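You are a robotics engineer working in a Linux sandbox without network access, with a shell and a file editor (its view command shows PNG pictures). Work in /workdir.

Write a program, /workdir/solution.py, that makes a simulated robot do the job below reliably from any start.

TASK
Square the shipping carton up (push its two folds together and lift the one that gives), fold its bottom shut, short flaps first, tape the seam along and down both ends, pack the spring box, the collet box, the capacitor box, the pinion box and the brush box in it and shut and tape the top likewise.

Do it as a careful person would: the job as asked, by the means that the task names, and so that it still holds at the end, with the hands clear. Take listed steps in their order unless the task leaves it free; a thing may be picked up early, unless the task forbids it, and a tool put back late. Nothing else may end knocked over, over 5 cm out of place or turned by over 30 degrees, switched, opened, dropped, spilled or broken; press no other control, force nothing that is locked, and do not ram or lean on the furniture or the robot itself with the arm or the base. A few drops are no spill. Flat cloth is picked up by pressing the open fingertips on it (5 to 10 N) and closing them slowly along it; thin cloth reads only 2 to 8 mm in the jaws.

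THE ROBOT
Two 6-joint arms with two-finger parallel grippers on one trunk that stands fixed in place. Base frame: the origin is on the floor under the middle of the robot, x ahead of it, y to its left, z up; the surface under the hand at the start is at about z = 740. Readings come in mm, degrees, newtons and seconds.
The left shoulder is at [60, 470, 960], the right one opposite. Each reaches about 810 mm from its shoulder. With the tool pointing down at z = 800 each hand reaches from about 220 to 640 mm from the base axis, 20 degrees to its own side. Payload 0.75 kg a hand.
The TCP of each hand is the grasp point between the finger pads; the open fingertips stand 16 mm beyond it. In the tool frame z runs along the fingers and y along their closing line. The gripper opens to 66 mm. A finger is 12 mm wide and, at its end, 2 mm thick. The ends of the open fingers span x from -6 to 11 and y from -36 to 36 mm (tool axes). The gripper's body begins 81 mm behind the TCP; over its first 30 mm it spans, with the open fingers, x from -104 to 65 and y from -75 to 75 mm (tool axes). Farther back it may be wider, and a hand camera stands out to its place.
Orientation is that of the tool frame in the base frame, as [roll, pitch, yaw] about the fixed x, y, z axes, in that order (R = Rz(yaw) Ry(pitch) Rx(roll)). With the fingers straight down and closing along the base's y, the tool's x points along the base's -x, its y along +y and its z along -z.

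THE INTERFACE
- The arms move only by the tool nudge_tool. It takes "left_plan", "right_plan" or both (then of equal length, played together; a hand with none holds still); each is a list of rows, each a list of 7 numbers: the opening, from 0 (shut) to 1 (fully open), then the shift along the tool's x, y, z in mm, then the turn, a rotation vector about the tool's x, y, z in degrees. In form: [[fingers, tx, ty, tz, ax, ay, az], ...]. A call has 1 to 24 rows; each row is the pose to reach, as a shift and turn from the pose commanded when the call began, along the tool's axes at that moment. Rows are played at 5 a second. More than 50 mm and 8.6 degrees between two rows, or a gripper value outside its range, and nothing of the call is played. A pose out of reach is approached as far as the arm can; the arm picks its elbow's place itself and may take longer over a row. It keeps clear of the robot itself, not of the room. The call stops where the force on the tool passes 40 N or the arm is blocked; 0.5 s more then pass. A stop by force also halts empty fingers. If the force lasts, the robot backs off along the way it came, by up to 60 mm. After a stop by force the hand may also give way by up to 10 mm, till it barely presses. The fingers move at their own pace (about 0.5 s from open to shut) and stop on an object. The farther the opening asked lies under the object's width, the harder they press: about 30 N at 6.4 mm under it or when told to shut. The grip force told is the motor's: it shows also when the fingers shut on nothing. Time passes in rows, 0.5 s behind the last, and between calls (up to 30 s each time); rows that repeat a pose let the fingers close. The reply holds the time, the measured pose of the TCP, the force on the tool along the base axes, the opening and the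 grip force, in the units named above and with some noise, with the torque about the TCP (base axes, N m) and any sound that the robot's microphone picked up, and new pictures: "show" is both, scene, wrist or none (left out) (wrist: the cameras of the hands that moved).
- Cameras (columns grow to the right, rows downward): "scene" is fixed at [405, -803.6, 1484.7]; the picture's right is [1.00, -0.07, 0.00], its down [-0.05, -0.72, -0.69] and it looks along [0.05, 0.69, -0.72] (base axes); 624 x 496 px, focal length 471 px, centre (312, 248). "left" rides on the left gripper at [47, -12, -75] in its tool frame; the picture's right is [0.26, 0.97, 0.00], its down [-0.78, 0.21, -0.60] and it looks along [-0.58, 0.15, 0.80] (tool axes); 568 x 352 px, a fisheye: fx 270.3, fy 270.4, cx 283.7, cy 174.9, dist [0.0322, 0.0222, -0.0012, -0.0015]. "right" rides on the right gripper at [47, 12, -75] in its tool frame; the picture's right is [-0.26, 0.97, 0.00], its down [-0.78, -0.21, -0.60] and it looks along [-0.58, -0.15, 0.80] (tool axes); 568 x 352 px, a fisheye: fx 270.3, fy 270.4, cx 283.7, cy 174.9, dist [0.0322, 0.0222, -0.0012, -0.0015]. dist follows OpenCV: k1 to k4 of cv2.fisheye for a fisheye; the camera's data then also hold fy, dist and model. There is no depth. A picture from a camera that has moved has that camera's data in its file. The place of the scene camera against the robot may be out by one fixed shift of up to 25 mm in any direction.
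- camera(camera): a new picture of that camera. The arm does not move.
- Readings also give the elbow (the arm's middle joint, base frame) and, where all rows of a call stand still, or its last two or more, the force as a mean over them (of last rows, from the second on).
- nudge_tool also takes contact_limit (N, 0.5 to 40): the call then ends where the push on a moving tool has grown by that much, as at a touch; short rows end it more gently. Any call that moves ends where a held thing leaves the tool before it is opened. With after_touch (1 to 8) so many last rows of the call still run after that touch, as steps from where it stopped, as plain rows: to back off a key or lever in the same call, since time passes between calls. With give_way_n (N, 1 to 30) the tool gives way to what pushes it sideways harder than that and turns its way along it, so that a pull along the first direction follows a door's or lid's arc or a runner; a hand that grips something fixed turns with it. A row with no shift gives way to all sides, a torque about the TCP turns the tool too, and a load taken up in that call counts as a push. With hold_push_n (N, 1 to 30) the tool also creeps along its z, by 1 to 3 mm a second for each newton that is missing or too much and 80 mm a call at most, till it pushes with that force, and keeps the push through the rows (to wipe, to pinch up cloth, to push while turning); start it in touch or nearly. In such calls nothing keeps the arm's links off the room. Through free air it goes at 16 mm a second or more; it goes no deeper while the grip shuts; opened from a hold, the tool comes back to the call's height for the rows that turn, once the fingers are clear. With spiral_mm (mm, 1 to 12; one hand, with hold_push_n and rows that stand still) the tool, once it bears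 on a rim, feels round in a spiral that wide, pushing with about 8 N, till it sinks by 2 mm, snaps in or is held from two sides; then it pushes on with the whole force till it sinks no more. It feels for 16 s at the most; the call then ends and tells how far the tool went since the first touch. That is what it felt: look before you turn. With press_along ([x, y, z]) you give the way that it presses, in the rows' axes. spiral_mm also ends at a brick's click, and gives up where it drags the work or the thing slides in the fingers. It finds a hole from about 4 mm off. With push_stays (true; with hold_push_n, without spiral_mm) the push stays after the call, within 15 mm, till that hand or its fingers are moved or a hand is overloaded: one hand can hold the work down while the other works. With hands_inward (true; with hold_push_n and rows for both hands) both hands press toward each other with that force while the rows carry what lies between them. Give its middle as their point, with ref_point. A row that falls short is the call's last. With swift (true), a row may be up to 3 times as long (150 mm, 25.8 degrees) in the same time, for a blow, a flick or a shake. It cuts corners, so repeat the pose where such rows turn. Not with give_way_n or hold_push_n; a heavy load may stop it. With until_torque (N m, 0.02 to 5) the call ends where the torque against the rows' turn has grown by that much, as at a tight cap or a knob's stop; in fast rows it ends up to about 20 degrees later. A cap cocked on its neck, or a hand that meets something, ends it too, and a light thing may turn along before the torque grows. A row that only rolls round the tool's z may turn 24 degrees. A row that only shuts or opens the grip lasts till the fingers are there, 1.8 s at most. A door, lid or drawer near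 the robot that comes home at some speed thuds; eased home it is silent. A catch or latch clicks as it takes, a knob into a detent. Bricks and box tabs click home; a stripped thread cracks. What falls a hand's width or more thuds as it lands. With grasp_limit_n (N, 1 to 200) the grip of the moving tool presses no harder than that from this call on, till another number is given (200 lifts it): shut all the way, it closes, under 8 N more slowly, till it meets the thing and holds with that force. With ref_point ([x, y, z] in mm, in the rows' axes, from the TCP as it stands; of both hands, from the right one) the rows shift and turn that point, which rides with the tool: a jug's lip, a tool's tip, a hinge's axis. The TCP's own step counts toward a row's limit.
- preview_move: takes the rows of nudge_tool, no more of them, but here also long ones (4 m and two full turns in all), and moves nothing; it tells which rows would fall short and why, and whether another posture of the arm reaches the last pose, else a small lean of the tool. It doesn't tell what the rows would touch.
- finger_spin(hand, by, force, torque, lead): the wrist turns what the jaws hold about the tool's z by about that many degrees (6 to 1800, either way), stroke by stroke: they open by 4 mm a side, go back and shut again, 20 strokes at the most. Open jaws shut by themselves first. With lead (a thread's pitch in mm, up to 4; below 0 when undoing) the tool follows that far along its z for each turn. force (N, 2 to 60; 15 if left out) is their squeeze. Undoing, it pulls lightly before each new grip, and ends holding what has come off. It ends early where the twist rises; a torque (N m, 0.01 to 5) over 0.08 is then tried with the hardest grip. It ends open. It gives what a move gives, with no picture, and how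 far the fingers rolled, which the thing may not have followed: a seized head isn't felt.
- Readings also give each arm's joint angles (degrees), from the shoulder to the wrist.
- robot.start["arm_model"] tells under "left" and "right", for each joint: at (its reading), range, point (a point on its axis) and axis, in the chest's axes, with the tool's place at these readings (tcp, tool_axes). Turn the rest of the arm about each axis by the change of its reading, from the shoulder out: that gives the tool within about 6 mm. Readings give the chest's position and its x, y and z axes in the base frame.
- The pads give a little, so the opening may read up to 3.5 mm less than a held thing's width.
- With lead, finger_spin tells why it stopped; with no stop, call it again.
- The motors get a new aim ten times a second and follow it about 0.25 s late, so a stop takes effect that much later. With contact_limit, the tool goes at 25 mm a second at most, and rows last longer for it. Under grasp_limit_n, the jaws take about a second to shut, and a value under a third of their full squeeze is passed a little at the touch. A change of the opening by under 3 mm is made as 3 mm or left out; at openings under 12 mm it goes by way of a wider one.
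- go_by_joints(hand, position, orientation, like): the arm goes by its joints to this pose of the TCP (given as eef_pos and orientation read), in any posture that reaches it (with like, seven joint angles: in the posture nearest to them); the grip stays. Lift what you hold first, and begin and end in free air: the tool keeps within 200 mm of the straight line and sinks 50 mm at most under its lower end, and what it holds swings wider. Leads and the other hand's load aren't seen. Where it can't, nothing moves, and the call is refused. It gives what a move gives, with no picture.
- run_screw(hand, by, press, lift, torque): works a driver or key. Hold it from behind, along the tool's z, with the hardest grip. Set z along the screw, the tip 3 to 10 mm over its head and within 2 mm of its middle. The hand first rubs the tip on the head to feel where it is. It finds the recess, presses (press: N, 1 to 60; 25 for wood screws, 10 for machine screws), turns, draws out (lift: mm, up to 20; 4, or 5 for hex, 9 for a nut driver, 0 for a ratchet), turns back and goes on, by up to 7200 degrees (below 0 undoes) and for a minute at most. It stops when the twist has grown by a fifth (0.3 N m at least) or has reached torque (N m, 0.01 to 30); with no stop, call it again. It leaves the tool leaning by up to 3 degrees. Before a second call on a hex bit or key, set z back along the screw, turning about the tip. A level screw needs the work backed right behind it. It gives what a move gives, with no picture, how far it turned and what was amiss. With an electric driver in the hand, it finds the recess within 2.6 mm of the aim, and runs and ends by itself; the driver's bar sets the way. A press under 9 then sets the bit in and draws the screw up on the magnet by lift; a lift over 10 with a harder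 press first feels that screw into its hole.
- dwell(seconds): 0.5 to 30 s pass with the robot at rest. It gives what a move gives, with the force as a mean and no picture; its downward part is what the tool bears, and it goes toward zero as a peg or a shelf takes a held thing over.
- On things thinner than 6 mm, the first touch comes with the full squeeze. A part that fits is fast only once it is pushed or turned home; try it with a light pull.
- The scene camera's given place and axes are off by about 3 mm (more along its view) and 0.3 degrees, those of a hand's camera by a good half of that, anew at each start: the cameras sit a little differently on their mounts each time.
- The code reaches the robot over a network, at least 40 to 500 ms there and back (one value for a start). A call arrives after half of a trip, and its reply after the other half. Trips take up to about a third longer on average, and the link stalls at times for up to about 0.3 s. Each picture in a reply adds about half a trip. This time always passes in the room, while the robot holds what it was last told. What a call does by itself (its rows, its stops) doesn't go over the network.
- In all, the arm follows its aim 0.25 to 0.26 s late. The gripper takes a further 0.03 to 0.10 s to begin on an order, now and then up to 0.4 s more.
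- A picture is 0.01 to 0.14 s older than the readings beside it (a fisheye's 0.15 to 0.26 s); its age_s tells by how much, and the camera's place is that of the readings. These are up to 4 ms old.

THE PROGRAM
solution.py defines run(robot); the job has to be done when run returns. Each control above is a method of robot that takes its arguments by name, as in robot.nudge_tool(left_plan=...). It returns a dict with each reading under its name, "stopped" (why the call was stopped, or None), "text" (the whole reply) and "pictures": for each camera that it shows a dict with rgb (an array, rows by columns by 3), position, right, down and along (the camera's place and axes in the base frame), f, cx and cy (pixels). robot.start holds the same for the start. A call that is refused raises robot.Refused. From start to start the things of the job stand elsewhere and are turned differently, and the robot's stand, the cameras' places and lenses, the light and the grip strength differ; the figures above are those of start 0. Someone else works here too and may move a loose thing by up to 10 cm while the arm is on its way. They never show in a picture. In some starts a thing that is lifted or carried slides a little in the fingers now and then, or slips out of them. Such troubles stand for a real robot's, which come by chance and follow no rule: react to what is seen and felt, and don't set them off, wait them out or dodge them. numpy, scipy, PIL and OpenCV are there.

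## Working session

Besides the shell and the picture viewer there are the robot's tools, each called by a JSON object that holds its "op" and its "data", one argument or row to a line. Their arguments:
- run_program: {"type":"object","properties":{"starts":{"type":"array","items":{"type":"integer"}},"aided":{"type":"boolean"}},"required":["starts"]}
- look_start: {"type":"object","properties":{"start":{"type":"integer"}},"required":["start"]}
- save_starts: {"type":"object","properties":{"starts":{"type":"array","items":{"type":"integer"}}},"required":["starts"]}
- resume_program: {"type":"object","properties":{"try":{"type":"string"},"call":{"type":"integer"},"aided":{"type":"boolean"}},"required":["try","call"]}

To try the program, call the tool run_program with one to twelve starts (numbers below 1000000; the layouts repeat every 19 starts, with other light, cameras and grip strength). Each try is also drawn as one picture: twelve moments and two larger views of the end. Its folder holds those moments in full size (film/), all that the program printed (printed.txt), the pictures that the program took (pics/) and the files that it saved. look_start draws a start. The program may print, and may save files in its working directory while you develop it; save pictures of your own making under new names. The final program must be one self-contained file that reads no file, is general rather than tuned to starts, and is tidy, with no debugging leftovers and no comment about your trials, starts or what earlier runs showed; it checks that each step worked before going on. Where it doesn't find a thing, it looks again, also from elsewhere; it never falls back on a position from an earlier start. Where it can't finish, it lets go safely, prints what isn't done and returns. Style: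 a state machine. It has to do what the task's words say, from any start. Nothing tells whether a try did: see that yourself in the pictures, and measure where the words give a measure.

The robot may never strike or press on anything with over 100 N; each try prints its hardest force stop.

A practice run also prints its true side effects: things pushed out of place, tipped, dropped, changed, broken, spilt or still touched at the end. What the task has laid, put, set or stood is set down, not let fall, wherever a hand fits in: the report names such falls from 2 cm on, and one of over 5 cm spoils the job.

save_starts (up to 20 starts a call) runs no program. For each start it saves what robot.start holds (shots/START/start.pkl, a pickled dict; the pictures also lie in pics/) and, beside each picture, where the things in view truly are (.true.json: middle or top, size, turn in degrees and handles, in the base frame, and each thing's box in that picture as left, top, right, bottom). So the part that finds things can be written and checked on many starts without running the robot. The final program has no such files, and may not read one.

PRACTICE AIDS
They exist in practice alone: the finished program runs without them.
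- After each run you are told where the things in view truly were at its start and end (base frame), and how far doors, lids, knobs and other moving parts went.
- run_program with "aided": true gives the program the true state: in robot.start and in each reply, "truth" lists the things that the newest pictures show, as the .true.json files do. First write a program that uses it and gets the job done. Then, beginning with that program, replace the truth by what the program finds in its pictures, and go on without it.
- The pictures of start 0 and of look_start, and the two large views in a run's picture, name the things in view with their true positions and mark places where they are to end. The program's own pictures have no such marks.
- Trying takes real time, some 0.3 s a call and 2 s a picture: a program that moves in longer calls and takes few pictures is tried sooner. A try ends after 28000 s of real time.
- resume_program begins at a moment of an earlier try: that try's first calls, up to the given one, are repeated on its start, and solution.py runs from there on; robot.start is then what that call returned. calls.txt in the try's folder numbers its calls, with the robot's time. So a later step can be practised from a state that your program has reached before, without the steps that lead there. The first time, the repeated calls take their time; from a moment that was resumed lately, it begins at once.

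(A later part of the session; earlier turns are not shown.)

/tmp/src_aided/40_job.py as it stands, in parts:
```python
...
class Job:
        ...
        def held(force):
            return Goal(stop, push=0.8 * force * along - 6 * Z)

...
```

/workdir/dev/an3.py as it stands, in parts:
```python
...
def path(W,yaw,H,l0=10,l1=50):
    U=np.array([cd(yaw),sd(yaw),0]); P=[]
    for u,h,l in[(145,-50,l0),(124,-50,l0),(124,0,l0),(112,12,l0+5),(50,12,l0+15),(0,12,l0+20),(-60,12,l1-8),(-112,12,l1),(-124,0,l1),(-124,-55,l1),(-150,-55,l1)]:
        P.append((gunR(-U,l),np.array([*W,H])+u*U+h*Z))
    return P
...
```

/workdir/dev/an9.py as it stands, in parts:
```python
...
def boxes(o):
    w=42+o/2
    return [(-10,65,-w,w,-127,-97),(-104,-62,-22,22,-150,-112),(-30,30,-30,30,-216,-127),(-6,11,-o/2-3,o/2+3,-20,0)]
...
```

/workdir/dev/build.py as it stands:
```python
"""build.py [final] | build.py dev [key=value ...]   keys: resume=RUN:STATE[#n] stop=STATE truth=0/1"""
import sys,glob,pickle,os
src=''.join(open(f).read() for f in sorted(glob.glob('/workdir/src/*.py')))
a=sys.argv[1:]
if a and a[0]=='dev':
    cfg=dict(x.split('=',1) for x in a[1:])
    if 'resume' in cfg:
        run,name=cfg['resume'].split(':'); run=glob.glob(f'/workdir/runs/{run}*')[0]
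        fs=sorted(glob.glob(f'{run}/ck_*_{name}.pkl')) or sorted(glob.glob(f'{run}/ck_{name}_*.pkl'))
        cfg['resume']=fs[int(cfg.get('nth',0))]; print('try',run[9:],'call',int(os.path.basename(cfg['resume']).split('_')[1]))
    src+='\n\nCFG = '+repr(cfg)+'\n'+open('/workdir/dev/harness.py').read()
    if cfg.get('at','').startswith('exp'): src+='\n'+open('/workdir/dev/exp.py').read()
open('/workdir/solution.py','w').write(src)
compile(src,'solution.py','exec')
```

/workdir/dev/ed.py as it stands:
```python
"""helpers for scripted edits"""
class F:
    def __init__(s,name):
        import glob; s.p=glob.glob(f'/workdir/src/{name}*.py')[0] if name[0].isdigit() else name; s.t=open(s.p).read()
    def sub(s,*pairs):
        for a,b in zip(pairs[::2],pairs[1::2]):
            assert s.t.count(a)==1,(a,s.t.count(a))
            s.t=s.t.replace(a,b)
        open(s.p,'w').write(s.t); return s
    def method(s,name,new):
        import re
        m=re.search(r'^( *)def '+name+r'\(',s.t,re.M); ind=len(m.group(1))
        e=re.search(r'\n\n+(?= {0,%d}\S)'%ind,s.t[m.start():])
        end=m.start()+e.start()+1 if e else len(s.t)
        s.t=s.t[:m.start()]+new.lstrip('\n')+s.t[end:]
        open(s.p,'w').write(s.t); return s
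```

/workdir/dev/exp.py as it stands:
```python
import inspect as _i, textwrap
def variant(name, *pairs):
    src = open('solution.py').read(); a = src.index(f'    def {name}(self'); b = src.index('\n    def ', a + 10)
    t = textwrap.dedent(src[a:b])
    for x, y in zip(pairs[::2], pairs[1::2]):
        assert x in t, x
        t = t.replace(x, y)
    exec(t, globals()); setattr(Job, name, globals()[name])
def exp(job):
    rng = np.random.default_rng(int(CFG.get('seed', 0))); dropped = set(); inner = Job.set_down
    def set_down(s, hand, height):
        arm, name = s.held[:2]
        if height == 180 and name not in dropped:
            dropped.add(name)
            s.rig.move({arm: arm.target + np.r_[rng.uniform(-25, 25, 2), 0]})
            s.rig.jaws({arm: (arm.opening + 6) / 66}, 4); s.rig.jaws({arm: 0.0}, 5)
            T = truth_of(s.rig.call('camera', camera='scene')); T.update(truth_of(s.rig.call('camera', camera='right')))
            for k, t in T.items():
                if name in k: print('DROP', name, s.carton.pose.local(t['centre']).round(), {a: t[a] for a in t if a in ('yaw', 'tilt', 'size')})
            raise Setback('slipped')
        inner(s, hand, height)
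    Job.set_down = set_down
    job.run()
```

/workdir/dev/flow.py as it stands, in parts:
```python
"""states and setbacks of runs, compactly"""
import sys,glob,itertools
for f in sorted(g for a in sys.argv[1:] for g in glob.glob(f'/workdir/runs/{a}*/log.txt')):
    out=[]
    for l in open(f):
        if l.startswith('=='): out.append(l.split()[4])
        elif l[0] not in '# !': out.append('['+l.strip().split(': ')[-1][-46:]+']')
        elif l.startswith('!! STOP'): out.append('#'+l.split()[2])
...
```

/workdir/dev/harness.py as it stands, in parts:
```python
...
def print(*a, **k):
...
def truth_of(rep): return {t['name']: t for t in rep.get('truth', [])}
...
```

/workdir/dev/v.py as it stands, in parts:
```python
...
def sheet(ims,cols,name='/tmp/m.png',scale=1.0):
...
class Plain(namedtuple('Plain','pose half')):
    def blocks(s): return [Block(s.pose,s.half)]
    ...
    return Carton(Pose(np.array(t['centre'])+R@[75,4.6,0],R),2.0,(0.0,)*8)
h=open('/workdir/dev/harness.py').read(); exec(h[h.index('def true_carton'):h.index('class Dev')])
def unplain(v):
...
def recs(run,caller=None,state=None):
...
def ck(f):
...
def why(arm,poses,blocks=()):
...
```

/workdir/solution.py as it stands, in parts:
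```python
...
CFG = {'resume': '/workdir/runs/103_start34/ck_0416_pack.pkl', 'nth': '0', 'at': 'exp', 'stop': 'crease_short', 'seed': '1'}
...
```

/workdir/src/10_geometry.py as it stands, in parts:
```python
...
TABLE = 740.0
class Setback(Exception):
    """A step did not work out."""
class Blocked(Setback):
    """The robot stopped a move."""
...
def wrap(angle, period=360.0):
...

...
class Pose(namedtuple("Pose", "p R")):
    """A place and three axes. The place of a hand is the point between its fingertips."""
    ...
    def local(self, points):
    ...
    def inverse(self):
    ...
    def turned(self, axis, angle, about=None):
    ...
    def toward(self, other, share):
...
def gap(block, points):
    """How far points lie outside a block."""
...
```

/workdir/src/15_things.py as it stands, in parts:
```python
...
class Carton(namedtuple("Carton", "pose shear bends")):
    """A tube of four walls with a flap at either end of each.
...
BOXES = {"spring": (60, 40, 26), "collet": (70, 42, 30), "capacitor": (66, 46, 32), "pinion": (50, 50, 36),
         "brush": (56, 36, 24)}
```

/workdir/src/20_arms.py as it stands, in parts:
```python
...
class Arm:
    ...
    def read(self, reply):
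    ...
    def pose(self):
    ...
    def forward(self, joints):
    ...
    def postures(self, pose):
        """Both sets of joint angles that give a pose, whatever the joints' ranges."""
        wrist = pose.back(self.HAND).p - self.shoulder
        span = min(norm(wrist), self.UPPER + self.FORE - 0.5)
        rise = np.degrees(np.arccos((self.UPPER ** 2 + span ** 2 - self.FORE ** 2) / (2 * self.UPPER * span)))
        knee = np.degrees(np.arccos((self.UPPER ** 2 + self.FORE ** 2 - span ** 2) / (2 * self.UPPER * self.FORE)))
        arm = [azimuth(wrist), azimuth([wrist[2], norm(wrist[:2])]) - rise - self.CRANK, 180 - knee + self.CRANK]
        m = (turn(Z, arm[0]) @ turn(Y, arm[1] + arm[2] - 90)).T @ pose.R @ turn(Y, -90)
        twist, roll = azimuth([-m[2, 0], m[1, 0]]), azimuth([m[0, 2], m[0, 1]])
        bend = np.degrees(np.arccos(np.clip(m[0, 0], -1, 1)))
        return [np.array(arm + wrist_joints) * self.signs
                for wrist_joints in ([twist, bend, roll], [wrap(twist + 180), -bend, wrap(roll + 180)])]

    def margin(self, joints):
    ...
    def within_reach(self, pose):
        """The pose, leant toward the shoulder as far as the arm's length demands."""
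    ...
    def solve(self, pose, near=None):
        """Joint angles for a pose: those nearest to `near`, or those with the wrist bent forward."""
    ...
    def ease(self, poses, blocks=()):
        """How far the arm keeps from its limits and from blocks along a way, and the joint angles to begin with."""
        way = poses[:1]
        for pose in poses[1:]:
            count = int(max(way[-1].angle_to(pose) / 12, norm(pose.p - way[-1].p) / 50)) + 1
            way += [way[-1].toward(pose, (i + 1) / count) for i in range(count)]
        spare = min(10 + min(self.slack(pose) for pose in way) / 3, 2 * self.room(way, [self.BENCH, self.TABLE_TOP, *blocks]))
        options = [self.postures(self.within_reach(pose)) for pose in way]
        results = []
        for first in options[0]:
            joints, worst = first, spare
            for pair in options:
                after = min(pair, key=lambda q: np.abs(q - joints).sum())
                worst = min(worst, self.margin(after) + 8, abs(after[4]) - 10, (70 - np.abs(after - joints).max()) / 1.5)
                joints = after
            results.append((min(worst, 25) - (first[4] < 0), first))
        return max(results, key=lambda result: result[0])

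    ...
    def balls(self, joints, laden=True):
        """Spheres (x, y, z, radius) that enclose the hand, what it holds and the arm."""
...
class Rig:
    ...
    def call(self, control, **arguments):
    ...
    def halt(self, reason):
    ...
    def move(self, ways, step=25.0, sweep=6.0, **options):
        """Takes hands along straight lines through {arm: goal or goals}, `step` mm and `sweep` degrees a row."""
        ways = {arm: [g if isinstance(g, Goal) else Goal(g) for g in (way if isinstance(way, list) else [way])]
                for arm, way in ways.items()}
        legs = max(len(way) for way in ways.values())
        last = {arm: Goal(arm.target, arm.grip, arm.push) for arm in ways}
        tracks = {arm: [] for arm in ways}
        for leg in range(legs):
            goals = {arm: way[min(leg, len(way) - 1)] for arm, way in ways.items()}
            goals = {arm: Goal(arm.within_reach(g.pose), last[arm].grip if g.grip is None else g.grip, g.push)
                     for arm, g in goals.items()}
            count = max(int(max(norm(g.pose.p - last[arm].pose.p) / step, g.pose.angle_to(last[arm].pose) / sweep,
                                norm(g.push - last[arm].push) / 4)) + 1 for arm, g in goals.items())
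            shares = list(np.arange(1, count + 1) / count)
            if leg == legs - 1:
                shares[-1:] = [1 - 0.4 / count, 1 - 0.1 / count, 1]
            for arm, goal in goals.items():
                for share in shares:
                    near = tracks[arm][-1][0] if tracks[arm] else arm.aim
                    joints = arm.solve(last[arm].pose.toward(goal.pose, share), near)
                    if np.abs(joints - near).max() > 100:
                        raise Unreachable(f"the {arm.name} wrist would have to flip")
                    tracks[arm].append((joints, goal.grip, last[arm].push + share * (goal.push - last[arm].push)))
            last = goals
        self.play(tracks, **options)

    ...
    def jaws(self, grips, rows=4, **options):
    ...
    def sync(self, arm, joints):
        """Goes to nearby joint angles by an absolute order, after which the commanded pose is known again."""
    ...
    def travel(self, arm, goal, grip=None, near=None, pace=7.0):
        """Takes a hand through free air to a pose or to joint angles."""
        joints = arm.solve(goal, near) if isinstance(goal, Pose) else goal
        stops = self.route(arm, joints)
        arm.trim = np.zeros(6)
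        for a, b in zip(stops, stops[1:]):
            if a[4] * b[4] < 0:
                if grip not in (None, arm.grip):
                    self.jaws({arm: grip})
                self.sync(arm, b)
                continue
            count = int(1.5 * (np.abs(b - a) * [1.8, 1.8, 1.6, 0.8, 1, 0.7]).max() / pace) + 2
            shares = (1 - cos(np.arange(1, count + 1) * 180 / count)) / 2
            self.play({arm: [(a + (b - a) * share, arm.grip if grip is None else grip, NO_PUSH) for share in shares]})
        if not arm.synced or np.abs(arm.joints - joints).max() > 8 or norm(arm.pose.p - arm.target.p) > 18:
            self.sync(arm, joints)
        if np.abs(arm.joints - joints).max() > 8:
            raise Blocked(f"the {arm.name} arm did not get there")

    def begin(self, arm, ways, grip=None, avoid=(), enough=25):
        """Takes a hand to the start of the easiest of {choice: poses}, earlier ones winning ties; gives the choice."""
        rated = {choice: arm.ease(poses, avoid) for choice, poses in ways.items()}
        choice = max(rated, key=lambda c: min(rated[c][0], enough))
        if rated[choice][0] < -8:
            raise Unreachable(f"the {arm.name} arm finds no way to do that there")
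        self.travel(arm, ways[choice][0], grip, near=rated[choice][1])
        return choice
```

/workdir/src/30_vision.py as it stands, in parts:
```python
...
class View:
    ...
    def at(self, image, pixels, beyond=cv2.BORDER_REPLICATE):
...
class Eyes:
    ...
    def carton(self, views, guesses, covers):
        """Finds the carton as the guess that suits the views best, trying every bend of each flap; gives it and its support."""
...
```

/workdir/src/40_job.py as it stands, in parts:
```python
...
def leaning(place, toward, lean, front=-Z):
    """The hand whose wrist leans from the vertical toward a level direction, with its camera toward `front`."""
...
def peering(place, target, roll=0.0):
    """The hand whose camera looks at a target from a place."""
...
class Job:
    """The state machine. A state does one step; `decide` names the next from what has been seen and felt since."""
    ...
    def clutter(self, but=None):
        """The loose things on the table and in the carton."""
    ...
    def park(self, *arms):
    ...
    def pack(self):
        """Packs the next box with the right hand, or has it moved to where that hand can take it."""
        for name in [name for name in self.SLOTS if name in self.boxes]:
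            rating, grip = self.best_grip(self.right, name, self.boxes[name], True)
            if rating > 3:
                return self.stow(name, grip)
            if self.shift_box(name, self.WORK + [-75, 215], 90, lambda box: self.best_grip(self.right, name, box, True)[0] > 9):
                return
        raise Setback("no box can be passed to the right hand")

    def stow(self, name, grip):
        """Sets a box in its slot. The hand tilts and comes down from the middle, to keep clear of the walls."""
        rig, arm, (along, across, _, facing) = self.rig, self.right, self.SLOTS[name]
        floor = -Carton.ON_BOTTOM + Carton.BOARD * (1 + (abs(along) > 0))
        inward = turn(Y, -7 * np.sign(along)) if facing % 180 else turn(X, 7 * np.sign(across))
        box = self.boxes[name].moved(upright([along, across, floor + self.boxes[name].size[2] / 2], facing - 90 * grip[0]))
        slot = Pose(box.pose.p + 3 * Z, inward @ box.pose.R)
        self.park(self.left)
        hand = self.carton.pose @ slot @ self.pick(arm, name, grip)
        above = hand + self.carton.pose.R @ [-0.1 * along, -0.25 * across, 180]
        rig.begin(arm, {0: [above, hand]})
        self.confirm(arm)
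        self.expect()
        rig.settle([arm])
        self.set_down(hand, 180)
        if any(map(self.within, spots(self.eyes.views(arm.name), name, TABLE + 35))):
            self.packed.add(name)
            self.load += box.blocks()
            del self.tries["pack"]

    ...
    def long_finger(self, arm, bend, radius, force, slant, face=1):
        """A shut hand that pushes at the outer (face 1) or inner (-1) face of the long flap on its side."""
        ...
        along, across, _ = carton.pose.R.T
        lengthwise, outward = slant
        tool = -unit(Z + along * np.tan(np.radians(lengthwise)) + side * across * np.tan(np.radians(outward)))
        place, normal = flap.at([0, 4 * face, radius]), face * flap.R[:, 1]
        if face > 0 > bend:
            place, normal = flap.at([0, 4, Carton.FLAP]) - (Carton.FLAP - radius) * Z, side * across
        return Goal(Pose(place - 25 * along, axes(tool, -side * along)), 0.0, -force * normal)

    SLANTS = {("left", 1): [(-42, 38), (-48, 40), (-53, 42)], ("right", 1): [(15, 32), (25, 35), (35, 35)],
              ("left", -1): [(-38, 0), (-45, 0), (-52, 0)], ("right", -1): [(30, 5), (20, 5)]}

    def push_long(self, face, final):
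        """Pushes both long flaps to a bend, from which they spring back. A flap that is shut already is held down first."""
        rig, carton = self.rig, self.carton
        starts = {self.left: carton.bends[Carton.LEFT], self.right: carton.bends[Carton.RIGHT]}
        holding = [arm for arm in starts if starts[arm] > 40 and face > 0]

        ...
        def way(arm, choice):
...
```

{"op": "resume_program", "data": {
  "try": "runs/103_start34",
  "call": 416,
  "aided": true
}}

```text
start 34: the program ran to its end; ended at 2380 s after 611 calls; force stops 0; side effects: sp suppressor is still touched; picture: runs/104_start34/film.png
truly, at the start (base frame, mm): spring box middle [331.0, 90.0, 753.0], turned 2.0 degrees; shipping carton inside top [428.0, -155.0, 818.0], turned -75.0 degrees; collet box middle [566.0, 96.0, 755.0], turned 117.0 degrees; capacitor box middle [478.0, 195.0, 756.0], turned -23.0 degrees; pinion box middle [328.0, 183.0, 758.0], turned -26.0 degrees; brush box middle [438.0, 68.0, 752.0], turned 55.0 degrees; shipping carton front bottom flap middle [385.0, -166.0, 742.0], turned to 0.0 degrees (shut 90.0, open 0.0); shipping carton left bottom flap middle [380.0, -131.0, 748.0], turned to 0.0 degrees (shut 90.0, open 0.0); shipping carton back bottom flap middle [424.0, -311.0, 751.0], turned to 0.0 degrees (shut 90.0, open 0.0); shipping carton left wall middle [459.0, -110.0, 748.0], turned to 2.0 degrees (shut 90.0, open 0.0); shipping carton right bottom flap middle [437.0, -344.0, 744.0], turned to -0.0 degrees (shut 90.0, open 0.0); shipping carton back wall middle [507.0, -288.0, 751.0], turned to 178.0 degrees (shut 90.0, open 0.0); shipping carton right wall middle [517.0, -322.0, 744.0], turned to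 2.0 degrees (shut 90.0, open 0.0); shipping carton left top flap middle [539.0, -88.0, 748.0], turned to 0.0 degrees (shut 90.0, open 0.0); shipping carton front top flap middle [552.0, -121.0, 742.0], turned to 0.0 degrees (shut 90.0, open 0.0); shipping carton back top flap middle [591.0, -266.0, 751.0], turned to 0.0 degrees (shut 90.0, open 0.0)
truly, at the end (base frame, mm): shipping carton middle [505.0, -110.0, 790.0], turned -45.0 degrees; spring box middle [381.0, -141.0, 760.0], turned -46.0 degrees; shipping carton inside top [451.0, -165.0, 748.0], turned -45.0 degrees; collet box middle [452.0, -125.0, 761.0], turned 44.0 degrees; capacitor box middle [465.0, -38.0, 921.0], turned 61.0 degrees; pinion box middle [425.0, -196.0, 761.0], turned 45.0 degrees; brush box middle [481.0, -244.0, 759.0], turned -46.0 degrees; shipping carton front top flap middle [526.0, -89.0, 862.0], turned to -51.6 degrees (shut 90.0, open 0.0); shipping carton left top flap middle [373.0, -88.0, 872.0], turned to -0.8 degrees (shut 90.0, open 0.0); shipping carton left wall middle [374.0, -88.0, 790.0], turned to 87.4 degrees (shut 90.0, open 0.0); shipping carton left bottom flap middle [402.0, -114.0, 746.0], turned to 89.7 degrees (shut 90.0, open 0.0); shipping carton front bottom flap middle [478.0, -137.0, 742.0], turned to 89.9 degrees (shut 90.0, open 0.0); shipping carton right top flap middle [533.0, -246.0, 873.0], turned to 0.0 degrees (shut 90.0, open 0.0); shipping carton back top flap middle [380.0, -246.0, 860.0], turned to -55.3 degrees (shut 90.0, open 0.0); shipping carton back wall middle [402.0, -224.0, 790.0], turned to 92.6 degrees (shut 90.0, open 0.0); shipping carton back bottom flap middle [429.0, -197.0, 742.0], turned to 89.9 degrees (shut 90.0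, open 0.0)
truly, parts that move: shipping carton front bottom flap turns from 90 (shut) to 0 (open) degrees: 0 at the start, -1.3 to 90.3 on the way, 89.9 at the end; shipping carton left bottom flap turns from 90 (shut) to 0 (open) degrees: 0 at the start, -1.5 to 143.1 on the way, 89.7 at the end; shipping carton back bottom flap turns from 90 (shut) to 0 (open) degrees: 0 at the start, -10.4 to 90.3 on the way, 89.9 at the end; shipping carton left wall turns from 90 (shut) to 0 (open) degrees: 2 at the start, 2 to 135 on the way, 87.4 at the end; shipping carton right bottom flap turns from 90 (shut) to 0 (open) degrees: -0 at the start, -2.9 to 145.7 on the way, 89.7 at the end; shipping carton back wall turns from 90 (shut) to 0 (open) degrees: 178 at the start, 45 to 178 on the way, 92.6 at the end; shipping carton right wall turns from 90 (shut) to 0 (open) degrees: 2 at the start, 2 to 135 on the way, 87.4 at the end; shipping carton left top flap turns from 90 (shut) to 0 (open) degrees: 0 at the start, -0.8 to 0.7 on the way, -0.8 at the end
DROP pinion [ -3. -15. -28.] {'size': [50.0, 50.0, 36.0], 'yaw': 134.0, 'tilt': 4}
pack: slipped
!! STOP 521 stopped in row 6 (right hand): the held thing left the tool; the commanded pose is now the measured one
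pack: stopped in row 6 (right hand): the held thing left the tool; the commanded pose is now the measured one
DROP spring [-64. -22. -30.] {'size': [60.0, 40.0, 26.0], 'yaw': -40.0, 'tilt': 180}
pack: slipped
DROP brush [ 62. -35. -32.] {'size': [56.0, 36.0, 24.0], 'yaw': -47.0, 'tilt': 0}
pack: slipped
DROP collet [-13.  35. -32.] {'size': [70.0, 42.0, 30.0], 'yaw': 48.0, 'tilt': 0}
pack: slipped
DROP capacitor [ 52.  13. -14.] {'size': [66.0, 46.0, 32.0], 'yaw': -128.0, 'tilt': 24}
pack: slipped
pack: the right arm did not get there
!! 1008 right hand out of reach, approached as far as the arm can: row 6 (row 6: joint 4, 6 at its end (1 is at the shoulder); short by 3.0 
!! 1009 right hand out of reach, approached as far as the arm can: row 1 (row 1: joint 4, 6 at its end (1 is at the shoulder); short by 4.0 
put_back: the right arm did not get there
put_back: the right arm did not get there
put_back: the right arm did not get there
put_back: the right arm did not get there
put_back: the right arm did not get there
Giving up at 'put_back': the capacitor box is not packed; the top is not shut and taped.
end r=773 cpu=31
```

```bash
cd /workdir && python dev/flow.py 104_ | cut -c1-700; awk '/DROP capacitor/{p=1} p{print; n++} n>30{exit}' runs/104_start34/log.txt | cut -c1-260; tail -30 runs/104_start34/plays.txt | cut -c1-200 | head -24
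```

```text
104_start34 pack×2 [4}] [slipped] seek pack×2 #521 [ol; the commanded pose is now the measured one] seek pack×4 [180}] [slipped] seek pack×4 [0}] [slipped] seek pack×4 [0}] [slipped] seek pack×3 [24}] [slipped] seek pack [the right arm did not get there] put_back [the right arm did not get there] put_back [the right arm did not get there] put_back [the right arm did not get there] put_back [the right arm did not get there] put_back [the right arm did not get there] [ is not packed; the top is not shut and taped.] [end r=773 cpu=31]
DROP capacitor [ 52.  13. -14.] {'size': [66.0, 46.0, 32.0], 'yaw': -128.0, 'tilt': 24}
pack: slipped
   carton 0.92 d[1 1 0] y-0 w1 b-0/0/-0/-1  C[ 452 -164  790] y-45 t0 w93 b0/-52/0/-55 
== #972 t=2274 r=716 seek
   find cap 0.66 d[ -1   5 -13] y40 
   find cap 0.88 d[  1   0 -14] y2 
== #989 t=2328 r=740 pack
   locate cap 0.78 d[  0   2 -14] y0 
   find cap 0.78 d[  0   2 -14] y0 
#998 ('picked', 'capacitor', (0, 0, 0, -16)) r[ 2 -1  0]o48 C[ 452 -164  790] y-45 t0 w93 b0/-52/-0/-55 thud
pack: the right arm did not get there
== #1005 t=2355 r=757 put_back
!! 1008 right hand out of reach, approached as far as the arm can: row 6 (row 6: joint 4, 6 at its end (1 is at the shoulder); short by 3.0 mm and 5.0 degrees)
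!! 1009 right hand out of reach, approached as far as the arm can: row 1 (row 1: joint 4, 6 at its end (1 is at the shoulder); short by 4.0 mm and 5.0 degrees)
put_back: the right arm did not get there
== #1012 t=2369 r=765 put_back
put_back: the right arm did not get there
== #1015 t=2371 r=767 put_back
put_back: the right arm did not get there
== #1018 t=2373 r=769 put_back
put_back: the right arm did not get there
== #1021 t=2375 r=770 put_back
put_back: the right arm did not get there
Giving up at 'put_back': the capacitor box is not packed; the top is not shut and taped.
end r=773 cpu=31
(979, 'seek', 'right', True, False, [4.134, -34.949, 126.587, 21.344, 51.596, 83.829], [1.0, 1.0, 1.0, 1.0, -1.0, 1.0], [0.0, 0.0, 0.0, 0.0, 0.0, 0.0], [0.0, 0.0, 0.0], [4.462, -34.782, 126.842, 21.25
(983, 'seek', 'left', True, False, [-25.0, -45.0, 120.0, 0.0, 85.0, 0.0], [-1.0, -1.0, 1.0, 1.0, 1.0, -1.0], [0.0, 0.0, 0.0, 0.0, 0.0, 0.0], [0.0, 0.0, 0.0], [-25.315, -44.757, 119.895, 0.398, 84.915,
(985, 'seek', 'right', True, False, [36.76, 24.475, 71.51, -0.355, 85.217, -16.371], [1.0, 1.0, -1.0, -1.0, 1.0, -1.0], [0.0, 0.0, 0.0, 0.0, 0.0, 0.0], [0.0, 0.0, 0.0], [36.762, 24.018, 72.142, -0.449
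(988, 'seek', 'right', True, False, [35.362, 19.757, 83.568, 8.307, 65.103, 144.391], [-1.0, -1.0, 1.0, 1.0, -1.0, 1.0], [0.0, 0.0, 0.0, 0.0, 0.0, 0.0], [0.0, 0.0, 0.0], [35.462, 19.518, 83.942, 8.451
(990, 'pack', 'left', True, False, [-25.0, -45.0, 120.0, 0.0, 85.0, 0.0], [-1.0, -1.0, 1.0, 1.0, 1.0, -1.0], [0.0, 0.0, 0.0, 0.0, 0.0, 0.0], [0.0, 0.0, 0.0], [-25.315, -44.857, 120.295, 0.198, 84.915,
(991, 'pack', 'right', True, False, [35.362, 18.074, 74.537, 7.772, 75.712, 145.979], [-1.0, -1.0, -1.0, -1.0, 1.0, 1.0], [0.0, 0.0, 0.0, 0.0, 0.0, 0.0], [0.0, 0.0, 0.0], [35.462, 17.718, 75.142, 7.55
(993, 'pack', 'right', True, False, [41.882, 35.191, 77.099, 162.748, -65.22, -5.411], [1.0, 1.0, 1.0, -1.0, 1.0, 1.0], [0.0, 0.0, 0.0, 0.0, 0.0, 0.0], [0.0, 0.0, 0.0], [42.462, 35.018, 77.042, 162.85
(995, 'pack', 'right', True, False, [39.524, 41.375, 76.955, 161.788, -59.397, -3.58], [-1.0, 1.0, -0.767, -1.0, 1.0, 1.0], [0.0, 0.0, 0.0, 0.0, 0.0, 0.0], [0.0, 0.0, 0.0], [39.662, 41.018, 77.242, 16
(996, 'pack', 'right', True, False, [39.524, 41.375, 76.955, 161.788, -59.397, -3.58], [-1.0, 1.0, -1.0, -1.0, 1.0, 1.0], [-0.117, 0.482, -0.301, 0.0, 0.0, 0.0], [0.0, 0.0, 0.0], [39.362, 41.518, 76.7
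(997, 'pack', 'right', True, False, [39.524, 44.251, 77.512, 161.099, -56.142, -2.289], [-1.0, 1.0, 1.0, -1.0, 1.0, 1.0], [-0.117, 0.482, -0.301, 0.0, 0.0, 0.0], [0.0, 0.0, 0.0], [39.362, 44.418, 77.3
(998, 'pack', 'right', True, False, [39.524, 44.251, 77.512, 161.099, -56.142, -2.289], [-1.0, 1.0, 1.0, -1.0, 1.0, 1.0], [-0.117, 0.482, -0.301, 0.0, 0.0, 0.0], [0.0, 0.0, 0.0], [39.362, 44.518, 77.2
(999, 'pack', 'right', True, False, [39.524, 31.716, 63.748, 164.209, -81.294, -10.637], [-1.0, -1.0, -1.0, 1.0, -1.0, -1.0], [-0.117, 0.482, -0.301, 0.0, 0.0, 0.0], [0.0, 0.0, 0.0], [39.262, 32.218, 
(1000, 'pack', 'right', True, False, [39.524, 31.798, 52.129, 164.381, -92.402, -13.76], [-1.0, -0.589, -1.0, 1.0, -1.0, -1.0], [0.0, 0.0, 0.0, 0.0, 0.0, 0.0], [0.0, 0.0, 0.0], [39.262, 31.818, 52.342
(1002, 'pack', 'right', True, False, [60.994, 59.289, 30.366, -0.0, 89.344, -119.006], [1.0, 1.0, 1.0, -1.0, -1.0, -1.0], [0.0, 0.0, 0.0, 0.0, 0.0, 0.0], [0.0, 0.0, 0.0], [62.162, 58.418, 32.242, 178.
(1004, 'pack', 'right', True, False, [62.172, 49.276, 29.059, -2.039, 94.097, -119.285], [1.0, -1.0, -1.0, -1.0, 1.0, -1.0], [0.0, 0.0, 0.0, 0.0, 0.0, 0.0], [0.0, 0.0, 0.0], [62.162, 49.318, 28.042, 1
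(1005, 'pack', 'left', True, False, [-25.0, -45.0, 120.0, 0.0, 85.0, 0.0], [-1.0, -1.0, 1.0, 1.0, 1.0, -1.0], [0.0, 0.0, 0.0, 0.0, 0.0, 0.0], [0.0, 0.0, 0.0], [-25.215, -44.957, 120.495, 0.198, 85.015
(1006, 'put_back', 'right', True, False, [62.245, 36.746, 29.622, -2.23, 90.059, -119.671], [1.0, -1.0, 1.0, -1.0, -1.0, -1.0], [0.0, 0.0, 0.0, 0.0, 0.0, 0.0], [0.0, 0.0, 0.0], [62.162, 37.218, 28.442
(1009, 'put_back', 'right', False, False, [33.153, 35.958, 49.097, 0.0, 94.945, 161.031], [-1.0, -1.0, 1.0, 1.0, 1.0, 1.0], [0.0, 0.0, 0.0, 0.0, 0.0, 0.0], [0.0, 0.0, 0.0], [50.162, 36.118, 37.042, 17
(1010, 'put_back', 'right', False, False, [33.153, 39.556, 67.827, 0.0, 72.617, 161.031], [-1.0, 1.0, 1.0, 1.0, -1.0, 1.0], [0.0, 0.0, 0.0, 0.0, 0.0, 0.0], [0.0, 0.0, 0.0], [48.262, 40.818, 54.742, 17
(1012, 'put_back', 'left', True, False, [-25.0, -45.0, 120.0, 0.0, 85.0, 0.0], [-1.0, -1.0, 1.0, 1.0, 1.0, -1.0], [0.0, 0.0, 0.0, 0.0, 0.0, 0.0], [0.0, 0.0, 0.0], [-25.215, -45.057, 120.495, 0.198, 85
(1013, 'put_back', 'right', False, False, [33.153, 39.556, 67.827, 0.0, 72.617, 161.031], [0.0, 0.0, 0.0, 0.0, 0.0, 0.0], [0.0, 0.0, 0.0, 0.0, 0.0, 0.0], [0.0, 0.0, 0.0], [48.162, 40.818, 54.642, 177.
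(1015, 'put_back', 'left', True, False, [-25.0, -45.0, 120.0, 0.0, 85.0, 0.0], [-1.0, -1.0, 1.0, 1.0, 1.0, -1.0], [0.0, 0.0, 0.0, 0.0, 0.0, 0.0], [0.0, 0.0, 0.0], [-25.215, -45.057, 120.495, 0.198, 85
(1016, 'put_back', 'right', False, False, [33.153, 39.556, 67.827, 0.0, 72.617, 161.031], [0.0, 0.0, 0.0, 0.0, 0.0, 0.0], [0.0, 0.0, 0.0, 0.0, 0.0, 0.0], [0.0, 0.0, 0.0], [48.162, 40.818, 54.542, 177.
(1018, 'put_back', 'left', True, False, [-25.0, -45.0, 120.0, 0.0, 85.0, 0.0], [-1.0, -1.0, 1.0, 1.0, 1.0, -1.0], [0.0, 0.0, 0.0, 0.0, 0.0, 0.0], [0.0, 0.0, 0.0], [-25.215, -45.057, 120.495, 0.198, 85
```

```bash
cd /workdir && python - <<'E'
import glob,collections
C=collections.defaultdict(set)
for f in glob.glob('runs/10[134]_*/plays.txt'):
    for l in open(f):
        t=eval(l); q=t[5]
        if abs(q[3])>110 or q[4]<0: C[t[1],t[2],abs(q[3])>110,q[4]<0].add(f.split('/')[1].replace('_start',':'))
for k in sorted(C): print(k,len(C[k]),sorted(C[k])[:4])
E
```

```text
('fold_long', 'right', True, True) 3 ['101:11', '101:16', '103:25']
('inspect', 'right', True, True) 3 ['101:11', '101:16', '103:25']
('pack', 'right', True, True) 1 ['104:34']
('place', 'right', True, False) 15 ['101:1', '101:11', '101:16', '101:19']
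('tape', 'left', True, False) 17 ['101:1', '101:11', '101:16', '101:19']
('turn_over', 'left', True, False) 16 ['101:11', '101:16', '101:19', '101:24']
```

```bash
cd /workdir && grep -n "postures\|near=\|\.solve(\|\.ease(" src/*.py dev/*.py | grep -v "^dev/an\|linalg" | cut -c1-170
```

```text
src/20_arms.py:98:    def postures(self, pose):
src/20_arms.py:123:    def solve(self, pose, near=None):
src/20_arms.py:125:        options = self.postures(self.within_reach(pose))
src/20_arms.py:143:        options = [self.postures(self.within_reach(pose)) for pose in way]
src/20_arms.py:255:                    joints = arm.solve(last[arm].pose.toward(goal.pose, share), near)
src/20_arms.py:321:                return [arm.solve(pose, q)] if height else []
src/20_arms.py:342:    def travel(self, arm, goal, grip=None, near=None, pace=7.0):
src/20_arms.py:344:        joints = arm.solve(goal, near) if isinstance(goal, Pose) else goal
src/20_arms.py:363:        rated = {choice: arm.ease(poses, avoid) for choice, poses in ways.items()}
src/20_arms.py:367:        self.travel(arm, ways[choice][0], grip, near=rated[choice][1])
src/40_job.py:253:                balls = arm.balls(arm.ease([peering(np.array(place, float), self.carton.pose.p)])[1])
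src/40_job.py:317:        return room if room < 0 else min(reach, room, arm.ease([hand + 70 * Z, hand], blocks)[0], 12)
dev/dry2.py:81:    if sys._getframe(1).f_code.co_name!='peer': upd(arm.name[0]+'ease',arm.ease(ways[c],avoid)[0])
dev/harness.py:134:        sent = min(a.postures(a.sent + a.base), key=lambda q: np.abs(q - a.aim).sum()) + a.offsets
dev/lib.py:34:def ik(n,p,R,near=None):
dev/lib.py:237:def aim(n,at,frm,up=Z,near=None,tiltup=22):
dev/v.py:66:    e,q=arm.ease(poses,blocks); Q=[]
dev/v.py:68:        q=min(arm.postures(arm.within_reach(p)),key=lambda a:np.abs(a-q).sum()); Q.append(q)
```

```bash
cd /workdir && python - <<'E'
import sys; sys.path.insert(0,'/workdir/dev')
from ed import F
F('20').sub('''    def postures(self, pose):
        """Both sets of joint angles that give a pose, whatever the joints' ranges."""
''','''    def posture(self, pose):
        """The joint angles for a pose, with the wrist bent forward, whatever the joints' ranges."""
''','''        return [np.array(arm + wrist_joints) * self.signs
                for wrist_joints in ([twist, bend, roll], [wrap(twist + 180), -bend, wrap(roll + 180)])]
''','''        return np.array(arm + [twist, bend, roll]) * self.signs
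''','''    def solve(self, pose, near=None):
        """Joint angles for a pose: those nearest to `near`, or those with the wrist bent forward."""
        options = self.postures(self.within_reach(pose))
        joints = options[0] if near is None else min(options, key=lambda q: np.abs(q - near).sum())
''','''    def solve(self, pose):
        """The joint angles that come nearest to a pose."""
        joints = self.posture(self.within_reach(pose))
''','''along a way, and the joint angles to begin with."""''','''along a way."""''',
'''        options = [self.postures(self.within_reach(pose)) for pose in way]
        results = []
        for first in options[0]:
            joints, worst = first, spare
            for pair in options:
                after = min(pair, key=lambda q: np.abs(q - joints).sum())
                worst = min(worst, self.margin(after) + 8, abs(after[4]) - 10, (70 - np.abs(after - joints).max()) / 1.5)
                joints = after
            results.append((min(worst, 25) - (first[4] < 0), first))
        return max(results, key=lambda result: result[0])
''','''        joints = np.array([self.posture(self.within_reach(pose)) for pose in way])
        jump = np.abs(np.diff(joints, axis=0)).max(initial=0)
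        return min(spare, min(map(self.margin, joints)) + 8, joints[:, 4].min() - 10, (70 - jump) / 1.5)
''','''                    near = tracks[arm][-1][0] if tracks[arm] else arm.aim
                    joints = arm.solve(last[arm].pose.toward(goal.pose, share), near)
                    if np.abs(joints - near).max() > 100:
''','''                    joints = arm.solve(last[arm].pose.toward(goal.pose, share))
                    if np.abs(joints - (tracks[arm][-1][0] if tracks[arm] else arm.aim)).max() > 100:
''','[arm.solve(pose, q)]','[arm.solve(pose)]','grip=None, near=None, pace=7.0','grip=None, pace=7.0','arm.solve(goal, near)','arm.solve(goal)',
'''            if a[4] * b[4] < 0:
                if grip not in (None, arm.grip):
                    self.jaws({arm: grip})
                self.sync(arm, b)
                continue
''','','''            raise Blocked(f"the {arm.name} arm did not get there")''','''            self.halt(f"the {arm.name} arm did not get there")''',
'min(rated[c][0], enough)','min(rated[c], enough)','if rated[choice][0] < -8','if rated[choice] < -8',', grip, near=rated[choice][1])',', grip)')
F('40').sub('''arm.balls(arm.ease([peering(np.array(place, float), self.carton.pose.p)])[1])''','''arm.balls(arm.posture(arm.within_reach(peering(np.array(place, float), self.carton.pose.p))))''',
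'blocks)[0], 12)','blocks), 12)')
s=open('dev/harness.py').read().replace("min(a.postures(a.sent + a.base), key=lambda q: np.abs(q - a.aim).sum())","a.posture(a.sent + a.base)"); open('dev/harness.py','w').write(s)
s=open('dev/v.py').read().replace("e,q=arm.ease(poses,blocks); Q=[]","e=arm.ease(poses,blocks); Q=[]").replace("min(arm.postures(arm.within_reach(p)),key=lambda a:np.abs(a-q).sum())","arm.posture(arm.within_reach(p))"); open('dev/v.py','w').write(s)
E
cat > /tmp/a.py <<'E'
exec(open('/workdir/dev/v.py').read())
job=ck('103_start34/ck_0605*')
for arm in job.rig.arms:
    for place in job.LOOKOUTS[arm.name]:
        print(arm.name,place,[round(arm.ease([arm.within_reach(peering(np.array(place,float),np.array([x,y,z])))])) for x,y,z in ((445,-160,790),(445,-160,864),(460,-40,815),(380,-250,800),(540,-160,790),(520,-280,745),(380,-60,745))])
    for place,t,roll in job.TOUR[arm.name]: print('tour',round(arm.ease([arm.within_reach(peering(np.array(place,float),np.array([*t,TABLE]),roll))])),end=' ')
    print()
m=job.carton.pose
for place, target in (([15, -75, 260], [0, 30, -20]), ([-15, 15, 250], [0, -20, -20])):
    print(why(job.right,[job.right.within_reach(peering(m.at(place),m.at(target)))],job.carton.blocks()))
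ims=[]
for r in recs('104_',caller='look_inside'): ims+=[v.rgb[:,:,::-1] for v in r.views]
sheet(ims[-6:],2,scale=0.8)
E
python /tmp/a.py; grep -h "find\|DROP" runs/104_start34/log.txt | cut -c1-60
```

```text
left (380, 260, 1100) [47, 47, 47, 47, 47, 47, 47]
left (400, 150, 1120) [27, 31, 21, 30, 28, 31, 21]
left (450, 260, 1100) [41, 43, 38, 42, 42, 43, 37]
left (300, 100, 1150) [25, 30, 22, 29, 29, 30, 17]
tour 39 tour 41 tour 28 tour 30 
right (190, -270, 1130) [47, 47, 47, 47, 47, 47, 47]
right (200, -150, 1150) [42, 44, 47, 38, 45, 38, 40]
right (150, -400, 1150) [47, 47, 47, 45, 47, 47, 47]
right (400, -450, 1120) [47, 47, 47, 44, 47, 47, 43]
tour 42 tour 34 tour 28 tour 35 
ease 35 slack 76 room 144 margin 39 lo [ 38.  25.  71.  -0.  85. -15.] hi [ 38.  25.  71.  -0.  85. -15.]
ease 37 slack 111 room 127 margin 29 lo [ 36.  20.  83.   8.  65. 146.] hi [ 36.  20.  83.   8.  65. 146.]
DROP pinion [ -3. -15. -28.] {'size': [50.0, 50.0, 36.0], 'y
   find pin 0.88 d[ 1  6 -5] y-2 
   find pin 0.91 d[-1  1  1] y-1 
   find pin 0.93 d[ 2 -3  0] y1 
DROP spring [-64. -22. -30.] {'size': [60.0, 40.0, 26.0], 'y
   find spr 0.66 d[5 1 0] y-2 
   find spr 0.92 d[-1  3 -1] y-1 
DROP brush [ 62. -35. -32.] {'size': [56.0, 36.0, 24.0], 'ya
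   find bru 0.42 d[-9 15 -1] y2 
   find bru 0.92 d[-1  3 -1] y0 
DROP collet [-13.  35. -32.] {'size': [70.0, 42.0, 30.0], 'y
   find col 0.87 d[ 0  0 -4] y1 
   find col 0.85 d[1 5 2] y-0 
   find col 0.45 d[-29  23   2] y1 
DROP capacitor [ 52.  13. -14.] {'size': [66.0, 46.0, 32.0],
   find cap 0.66 d[ -1   5 -13] y40 
   find cap 0.88 d[  1   0 -14] y2 
   find cap 0.78 d[  0   2 -14] y0 
```

View /tmp/m.png

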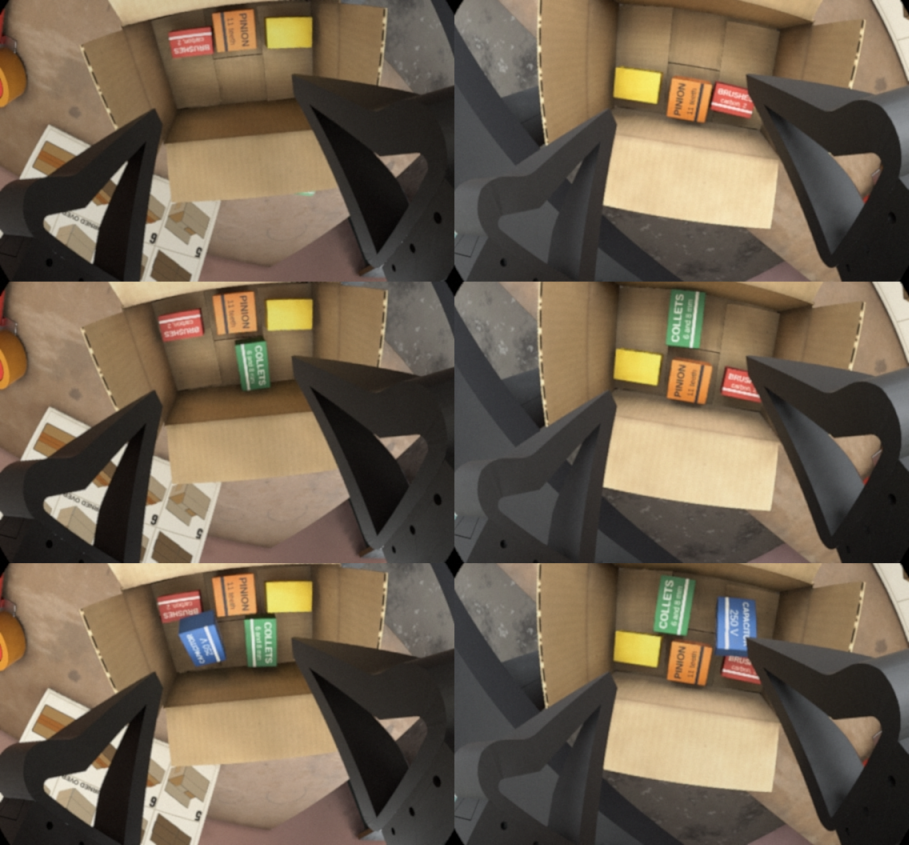

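```bash
cd /workdir && cat > /tmp/a.py <<'E'
exec(open('/workdir/dev/v.py').read())
for run in ('101_start11','101_start16','103_start25'):
    ns=[eval(l)[0] for l in open(f'/workdir/runs/{run}/plays.txt') if eval(l)[5][4]<0]
    fs=[f for f in sorted(glob.glob(f'/workdir/runs/{run}/ck_*')) if int(f.split('ck_')[1][:4])<=ns[0]]
    self=ck(fs[-1][14:]); carton=self.carton; print(fs[-1],carton.pose.p,carton.yaw,np.round(carton.bends[:4]))
    arm=self.right; start=carton.bends[Carton.RIGHT]
    for slant in self.SLANTS['right',1]:
        t=self.long_finger(arm,start,58,1,slant,1); b=t.pose-20*t.push
        print(slant,why(arm,[b+75*Z,b,self.long_finger(arm,90,58,0,slant,1).pose]))
E
python /tmp/a.py
```

```text
/workdir/runs/101_start11/ck_0700_fold_long.pkl [ 436.3 -170.9  790.5] -44.517159182079 [ 87. -64.  84. -59.]
(15, 32) ease 12 slack 236 room 82 margin 4 lo [  23.  -18.  117.   38.   25. -167.] hi [  32.   17.  146.   60.   40. -141.]
(25, 35) ease -191 slack 234 room 81 margin -7 lo [  16.  -15.  117.   51.   34. -179.] hi [ 27.  19. 145.  70.  48. 177.]
(35, 35) ease -190 slack 218 room 87 margin -5 lo [  11.   -9.  113.   55.   45. -177.] hi [ 23.  23. 141.  68.  58. 178.]
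/workdir/runs/101_start16/ck_0750_fold_long.pkl [ 438.4 -174.4  790.5] -45.74276368687174 [ 94. -62.  88. -60.]
(15, 32) ease 14 slack 234 room 80 margin 6 lo [  22.  -18.  117.   38.   25. -167.] hi [  31.   17.  146.   60.   40. -141.]
(25, 35) ease -191 slack 233 room 79 margin -6 lo [  15.  -14.  116.   51.   34. -179.] hi [ 26.  19. 145.  69.  48. 177.]
(35, 35) ease -190 slack 216 room 85 margin -5 lo [  10.   -9.  112.   55.   45. -176.] hi [ 22.  23. 141.  68.  58. 178.]
/workdir/runs/103_start25/ck_0763_fold_long.pkl [ 447.  -157.3  790.5] -45.32550483105748 [ 89. -54.  83. -63.]
(15, 32) ease 11 slack 221 room 83 margin 3 lo [  26.  -15.  114.   38.   24. -167.] hi [  33.   19.  144.   62.   37. -139.]
(25, 35) ease -190 slack 220 room 83 margin -8 lo [  19.  -12.  113.   52.   33. -178.] hi [ 29.  21. 143.  71.  45. 177.]
(35, 35) ease -189 slack 204 room 91 margin -5 lo [  14.   -6.  109.   56.   45. -175.] hi [ 25.  25. 139.  69.  55. 179.]
```

```bash
cd /workdir && python - <<'E'
import sys; sys.path.insert(0,'/workdir/dev')
from ed import F
F('40').sub('''("right", 1): [(15, 32), (25, 35), (35, 35)]''','''("right", 1): [(15, 32), (25, 35), (5, 32)]''',
'''        for name in [name for name in self.SLOTS if name in self.boxes]:
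''','''        for name in [name for name in self.SLOTS if name in self.boxes]:
            if self.boxes[name].size[2] > BOXES[name][2] and self.tries["topple", name] < 3 and self.topple(name):
                return
''','''    def stow(self, name, grip):
''','''    def topple(self, name):
        """Pushes over a box that has landed on its side or end, where there is room; so tall, it would stop the short flaps."""
        rig, box, blocks = self.rig, self.boxes[name], self.clutter(but=name) + self.carton.blocks()
        (length, thickness, height), (along, across, _) = box.size, box.pose.R.T
        onward = across * np.sign(across @ (self.carton.pose.p - box.pose.p))
        start = box.pose.p + (height / 2 - 7) * Z - (thickness / 2 + 14) * onward
        swept = np.linspace(box.pose.p, box.pose.p + (thickness / 2 + height) * onward, 6)
        if min(gap(block, np.vstack([start, swept + length / 2 * along, swept - length / 2 * along])).min() for block in blocks) < 4:
            return False
        for arm, lean, facing in itertools.product(rig.arms, (5, 20, 35), (1, -1)):
            hand = leaning(start, -onward, lean, facing * Z)
            way = [hand + 60 * Z, hand, hand + (14 + 1.1 * thickness) * onward]
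            if arm.ease(way, blocks) > 3:
                self.park(rig.arms[arm is self.left])
                rig.begin(arm, {0: way}, 0.0)
                del self.boxes[name]
                self.tries["topple", name] += 1
                rig.move({arm: way[1:] + [way[-1] + 140 * Z]}, step=8)
                return True
        return False

    def stow(self, name, grip):
''')
s=open('dev/exp.py').read()
s=s[:s.index('def exp(job)')]+'''def exp(job):
    """stands boxes on their side by a rolled set-down"""
    rng = np.random.default_rng(int(CFG.get('seed', 0))); dropped = set(); inner = Job.set_down
    def set_down(s, hand, height):
        arm, name = s.held[:2]
        if name not in dropped and arm is s.right:
            dropped.add(name)
            s.rig.move({arm: (hand + 190 * Z if height == 180 else hand + 80 * Z) + np.r_[rng.uniform(-15, 15, 2), 0]})
            if rng.random() < 0.5: s.rig.move({arm: s.carton.pose.inverse().inverse() @ Pose(np.array([-60., 230, 50]), s.carton.pose.R.T @ arm.target.R) + 90 * Z}); s.rig.move({arm: arm.target - 130 * Z})
            for sign in (1, -1):
                try:
                    s.rig.move({arm: arm.target.turned(arm.target.R[:, 0], sign * 50)}); break
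                except Unreachable: pass
            s.rig.jaws({arm: 1.0}, 4); s.rig.jaws({arm: 0.0}, 5)
            T = truth_of(s.rig.call('camera', camera='scene')); T.update(truth_of(s.rig.call('camera', camera='right')))
            for k, t in T.items():
                if name in k: print('DROP', name, s.carton.pose.local(t['centre']).round(), t['tilt'])
            raise Setback('slipped')
        inner(s, hand, height)
    Job.set_down = set_down
    job.run()
'''
open('dev/exp.py','w').write(s)
E
python dev/build.py dev resume=103_start34:pack nth=0 at=exp stop=crease_short seed=3
```

```text
try runs/103_start34 call 416
```

{"op": "resume_program", "data": {
  "try": "runs/103_start34",
  "call": 416,
  "aided": true
}}

```text
start 34: the program ran to its end; ended at 1355 s after 148 calls; force stops 0; side effects: sp pinion was dropped, not set down; picture: runs/105_start34/film.png
truly, at the start (base frame, mm): spring box middle [331.0, 90.0, 753.0], turned 2.0 degrees; shipping carton inside top [428.0, -155.0, 818.0], turned -75.0 degrees; collet box middle [566.0, 96.0, 755.0], turned 117.0 degrees; capacitor box middle [478.0, 195.0, 756.0], turned -23.0 degrees; pinion box middle [328.0, 183.0, 758.0], turned -26.0 degrees; brush box middle [438.0, 68.0, 752.0], turned 55.0 degrees; shipping carton front bottom flap middle [385.0, -166.0, 742.0], turned to 0.0 degrees (shut 90.0, open 0.0); shipping carton left bottom flap middle [380.0, -131.0, 748.0], turned to 0.0 degrees (shut 90.0, open 0.0); shipping carton back bottom flap middle [424.0, -311.0, 751.0], turned to 0.0 degrees (shut 90.0, open 0.0); shipping carton left wall middle [459.0, -110.0, 748.0], turned to 2.0 degrees (shut 90.0, open 0.0); shipping carton right bottom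 flap middle [437.0, -344.0, 744.0], turned to -0.0 degrees (shut 90.0, open 0.0); shipping carton back wall middle [507.0, -288.0, 751.0], turned to 178.0 degrees (shut 90.0, open 0.0); shipping carton right wall middle [517.0, -322.0, 744.0], turned to 2.0 degrees (shut 90.0, open 0.0); shipping carton left top flap middle [539.0, -88.0, 748.0], turned to 0.0 degrees (shut 90.0, open 0.0); shipping carton front top flap middle [552.0, -121.0, 742.0], turned to 0.0 degrees (shut 90.0, open 0.0); shipping carton back top flap middle [591.0, -266.0, 751.0], turned to 0.0 degrees (shut 90.0, open 0.0)
truly, at the end (base frame, mm): shipping carton middle [503.0, -114.0, 790.0], turned -46.0 degrees; spring box middle [331.0, 90.0, 753.0], turned 2.0 degrees; shipping carton inside top [447.0, -167.0, 748.0], turned -46.0 degrees; collet box middle [566.0, 96.0, 755.0], turned 117.0 degrees; capacitor box middle [478.0, 195.0, 756.0], turned -23.0 degrees; pinion box middle [427.0, -203.0, 770.0], turned -167.0 degrees; brush box middle [417.0, 268.0, 752.0], turned 0.0 degrees; shipping carton back top flap middle [373.0, -247.0, 860.0], turned to -55.0 degrees (shut 90.0, open 0.0)
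truly, parts that move: shipping carton front bottom flap turns from 90 (shut) to 0 (open) degrees: 0 at the start, 0 to 90.1 on the way, 90.1 at the end; shipping carton left bottom flap turns from 90 (shut) to 0 (open) degrees: 0 at the start, 0 to 89.8 on the way, 89.8 at the end; shipping carton back bottom flap turns from 90 (shut) to 0 (open) degrees: 0 at the start, 0 to 90.1 on the way, 89.8 at the end; shipping carton left wall turns from 90 (shut) to 0 (open) degrees: 2 at the start, 2 to 87.4 on the way, 87.4 at the end; shipping carton right bottom flap turns from 90 (shut) to 0 (open) degrees: -0 at the start, -0 to 89.8 on the way, 89.8 at the end; shipping carton back wall turns from 90 (shut) to 0 (open) degrees: 178 at the start, 92.6 to 178 on the way, 92.6 at the end; shipping carton right wall turns from 90 (shut) to 0 (open) degrees: 2 at the start, 2 to 87.4 on the way, 87.4 at the end; shipping carton left top flap turns from 90 (shut) to 0 (open) degrees: 0 at the start, 0 to 0.5 on the way, 0.5 at the end
!! STOP 450 stopped in row 24 (right hand): the held thing left the tool; the commanded pose is now the measured one
pack: stopped in row 24 (right hand): the held thing left the tool; the commanded pose is now the measured one
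!! STOP 482 stopped in row 5 (right hand): the held thing left the tool; the commanded pose is now the measured one
pack: stopped in row 5 (right hand): the held thing left the tool; the commanded pose is now the measured one
DROP pinion [ 16. -48. -20.] 96
pack: slipped
pack: the left arm is too short
pack: the left arm is too short
pack: the left arm is too short
pack: the left arm is too short
Giving up at 'pack': the spring box is not packed; the collet box is not packed; the capacitor box is not packed; the pinion box is not pack
end r=176 cpu=8
```

```bash
cd /workdir && python - <<'E'
import sys; sys.path.insert(0,'/workdir/dev')
from ed import F
F('20').sub('''        joints = np.array([self.posture(self.within_reach(pose)) for pose in way])
''','''        try:
            joints = np.array([self.posture(self.within_reach(pose)) for pose in way])
        except Unreachable:
            return -np.inf
''')
E
python dev/build.py dev resume=103_start34:pack nth=0 at=exp stop=crease_short seed=3
```

```text
try runs/103_start34 call 416
```

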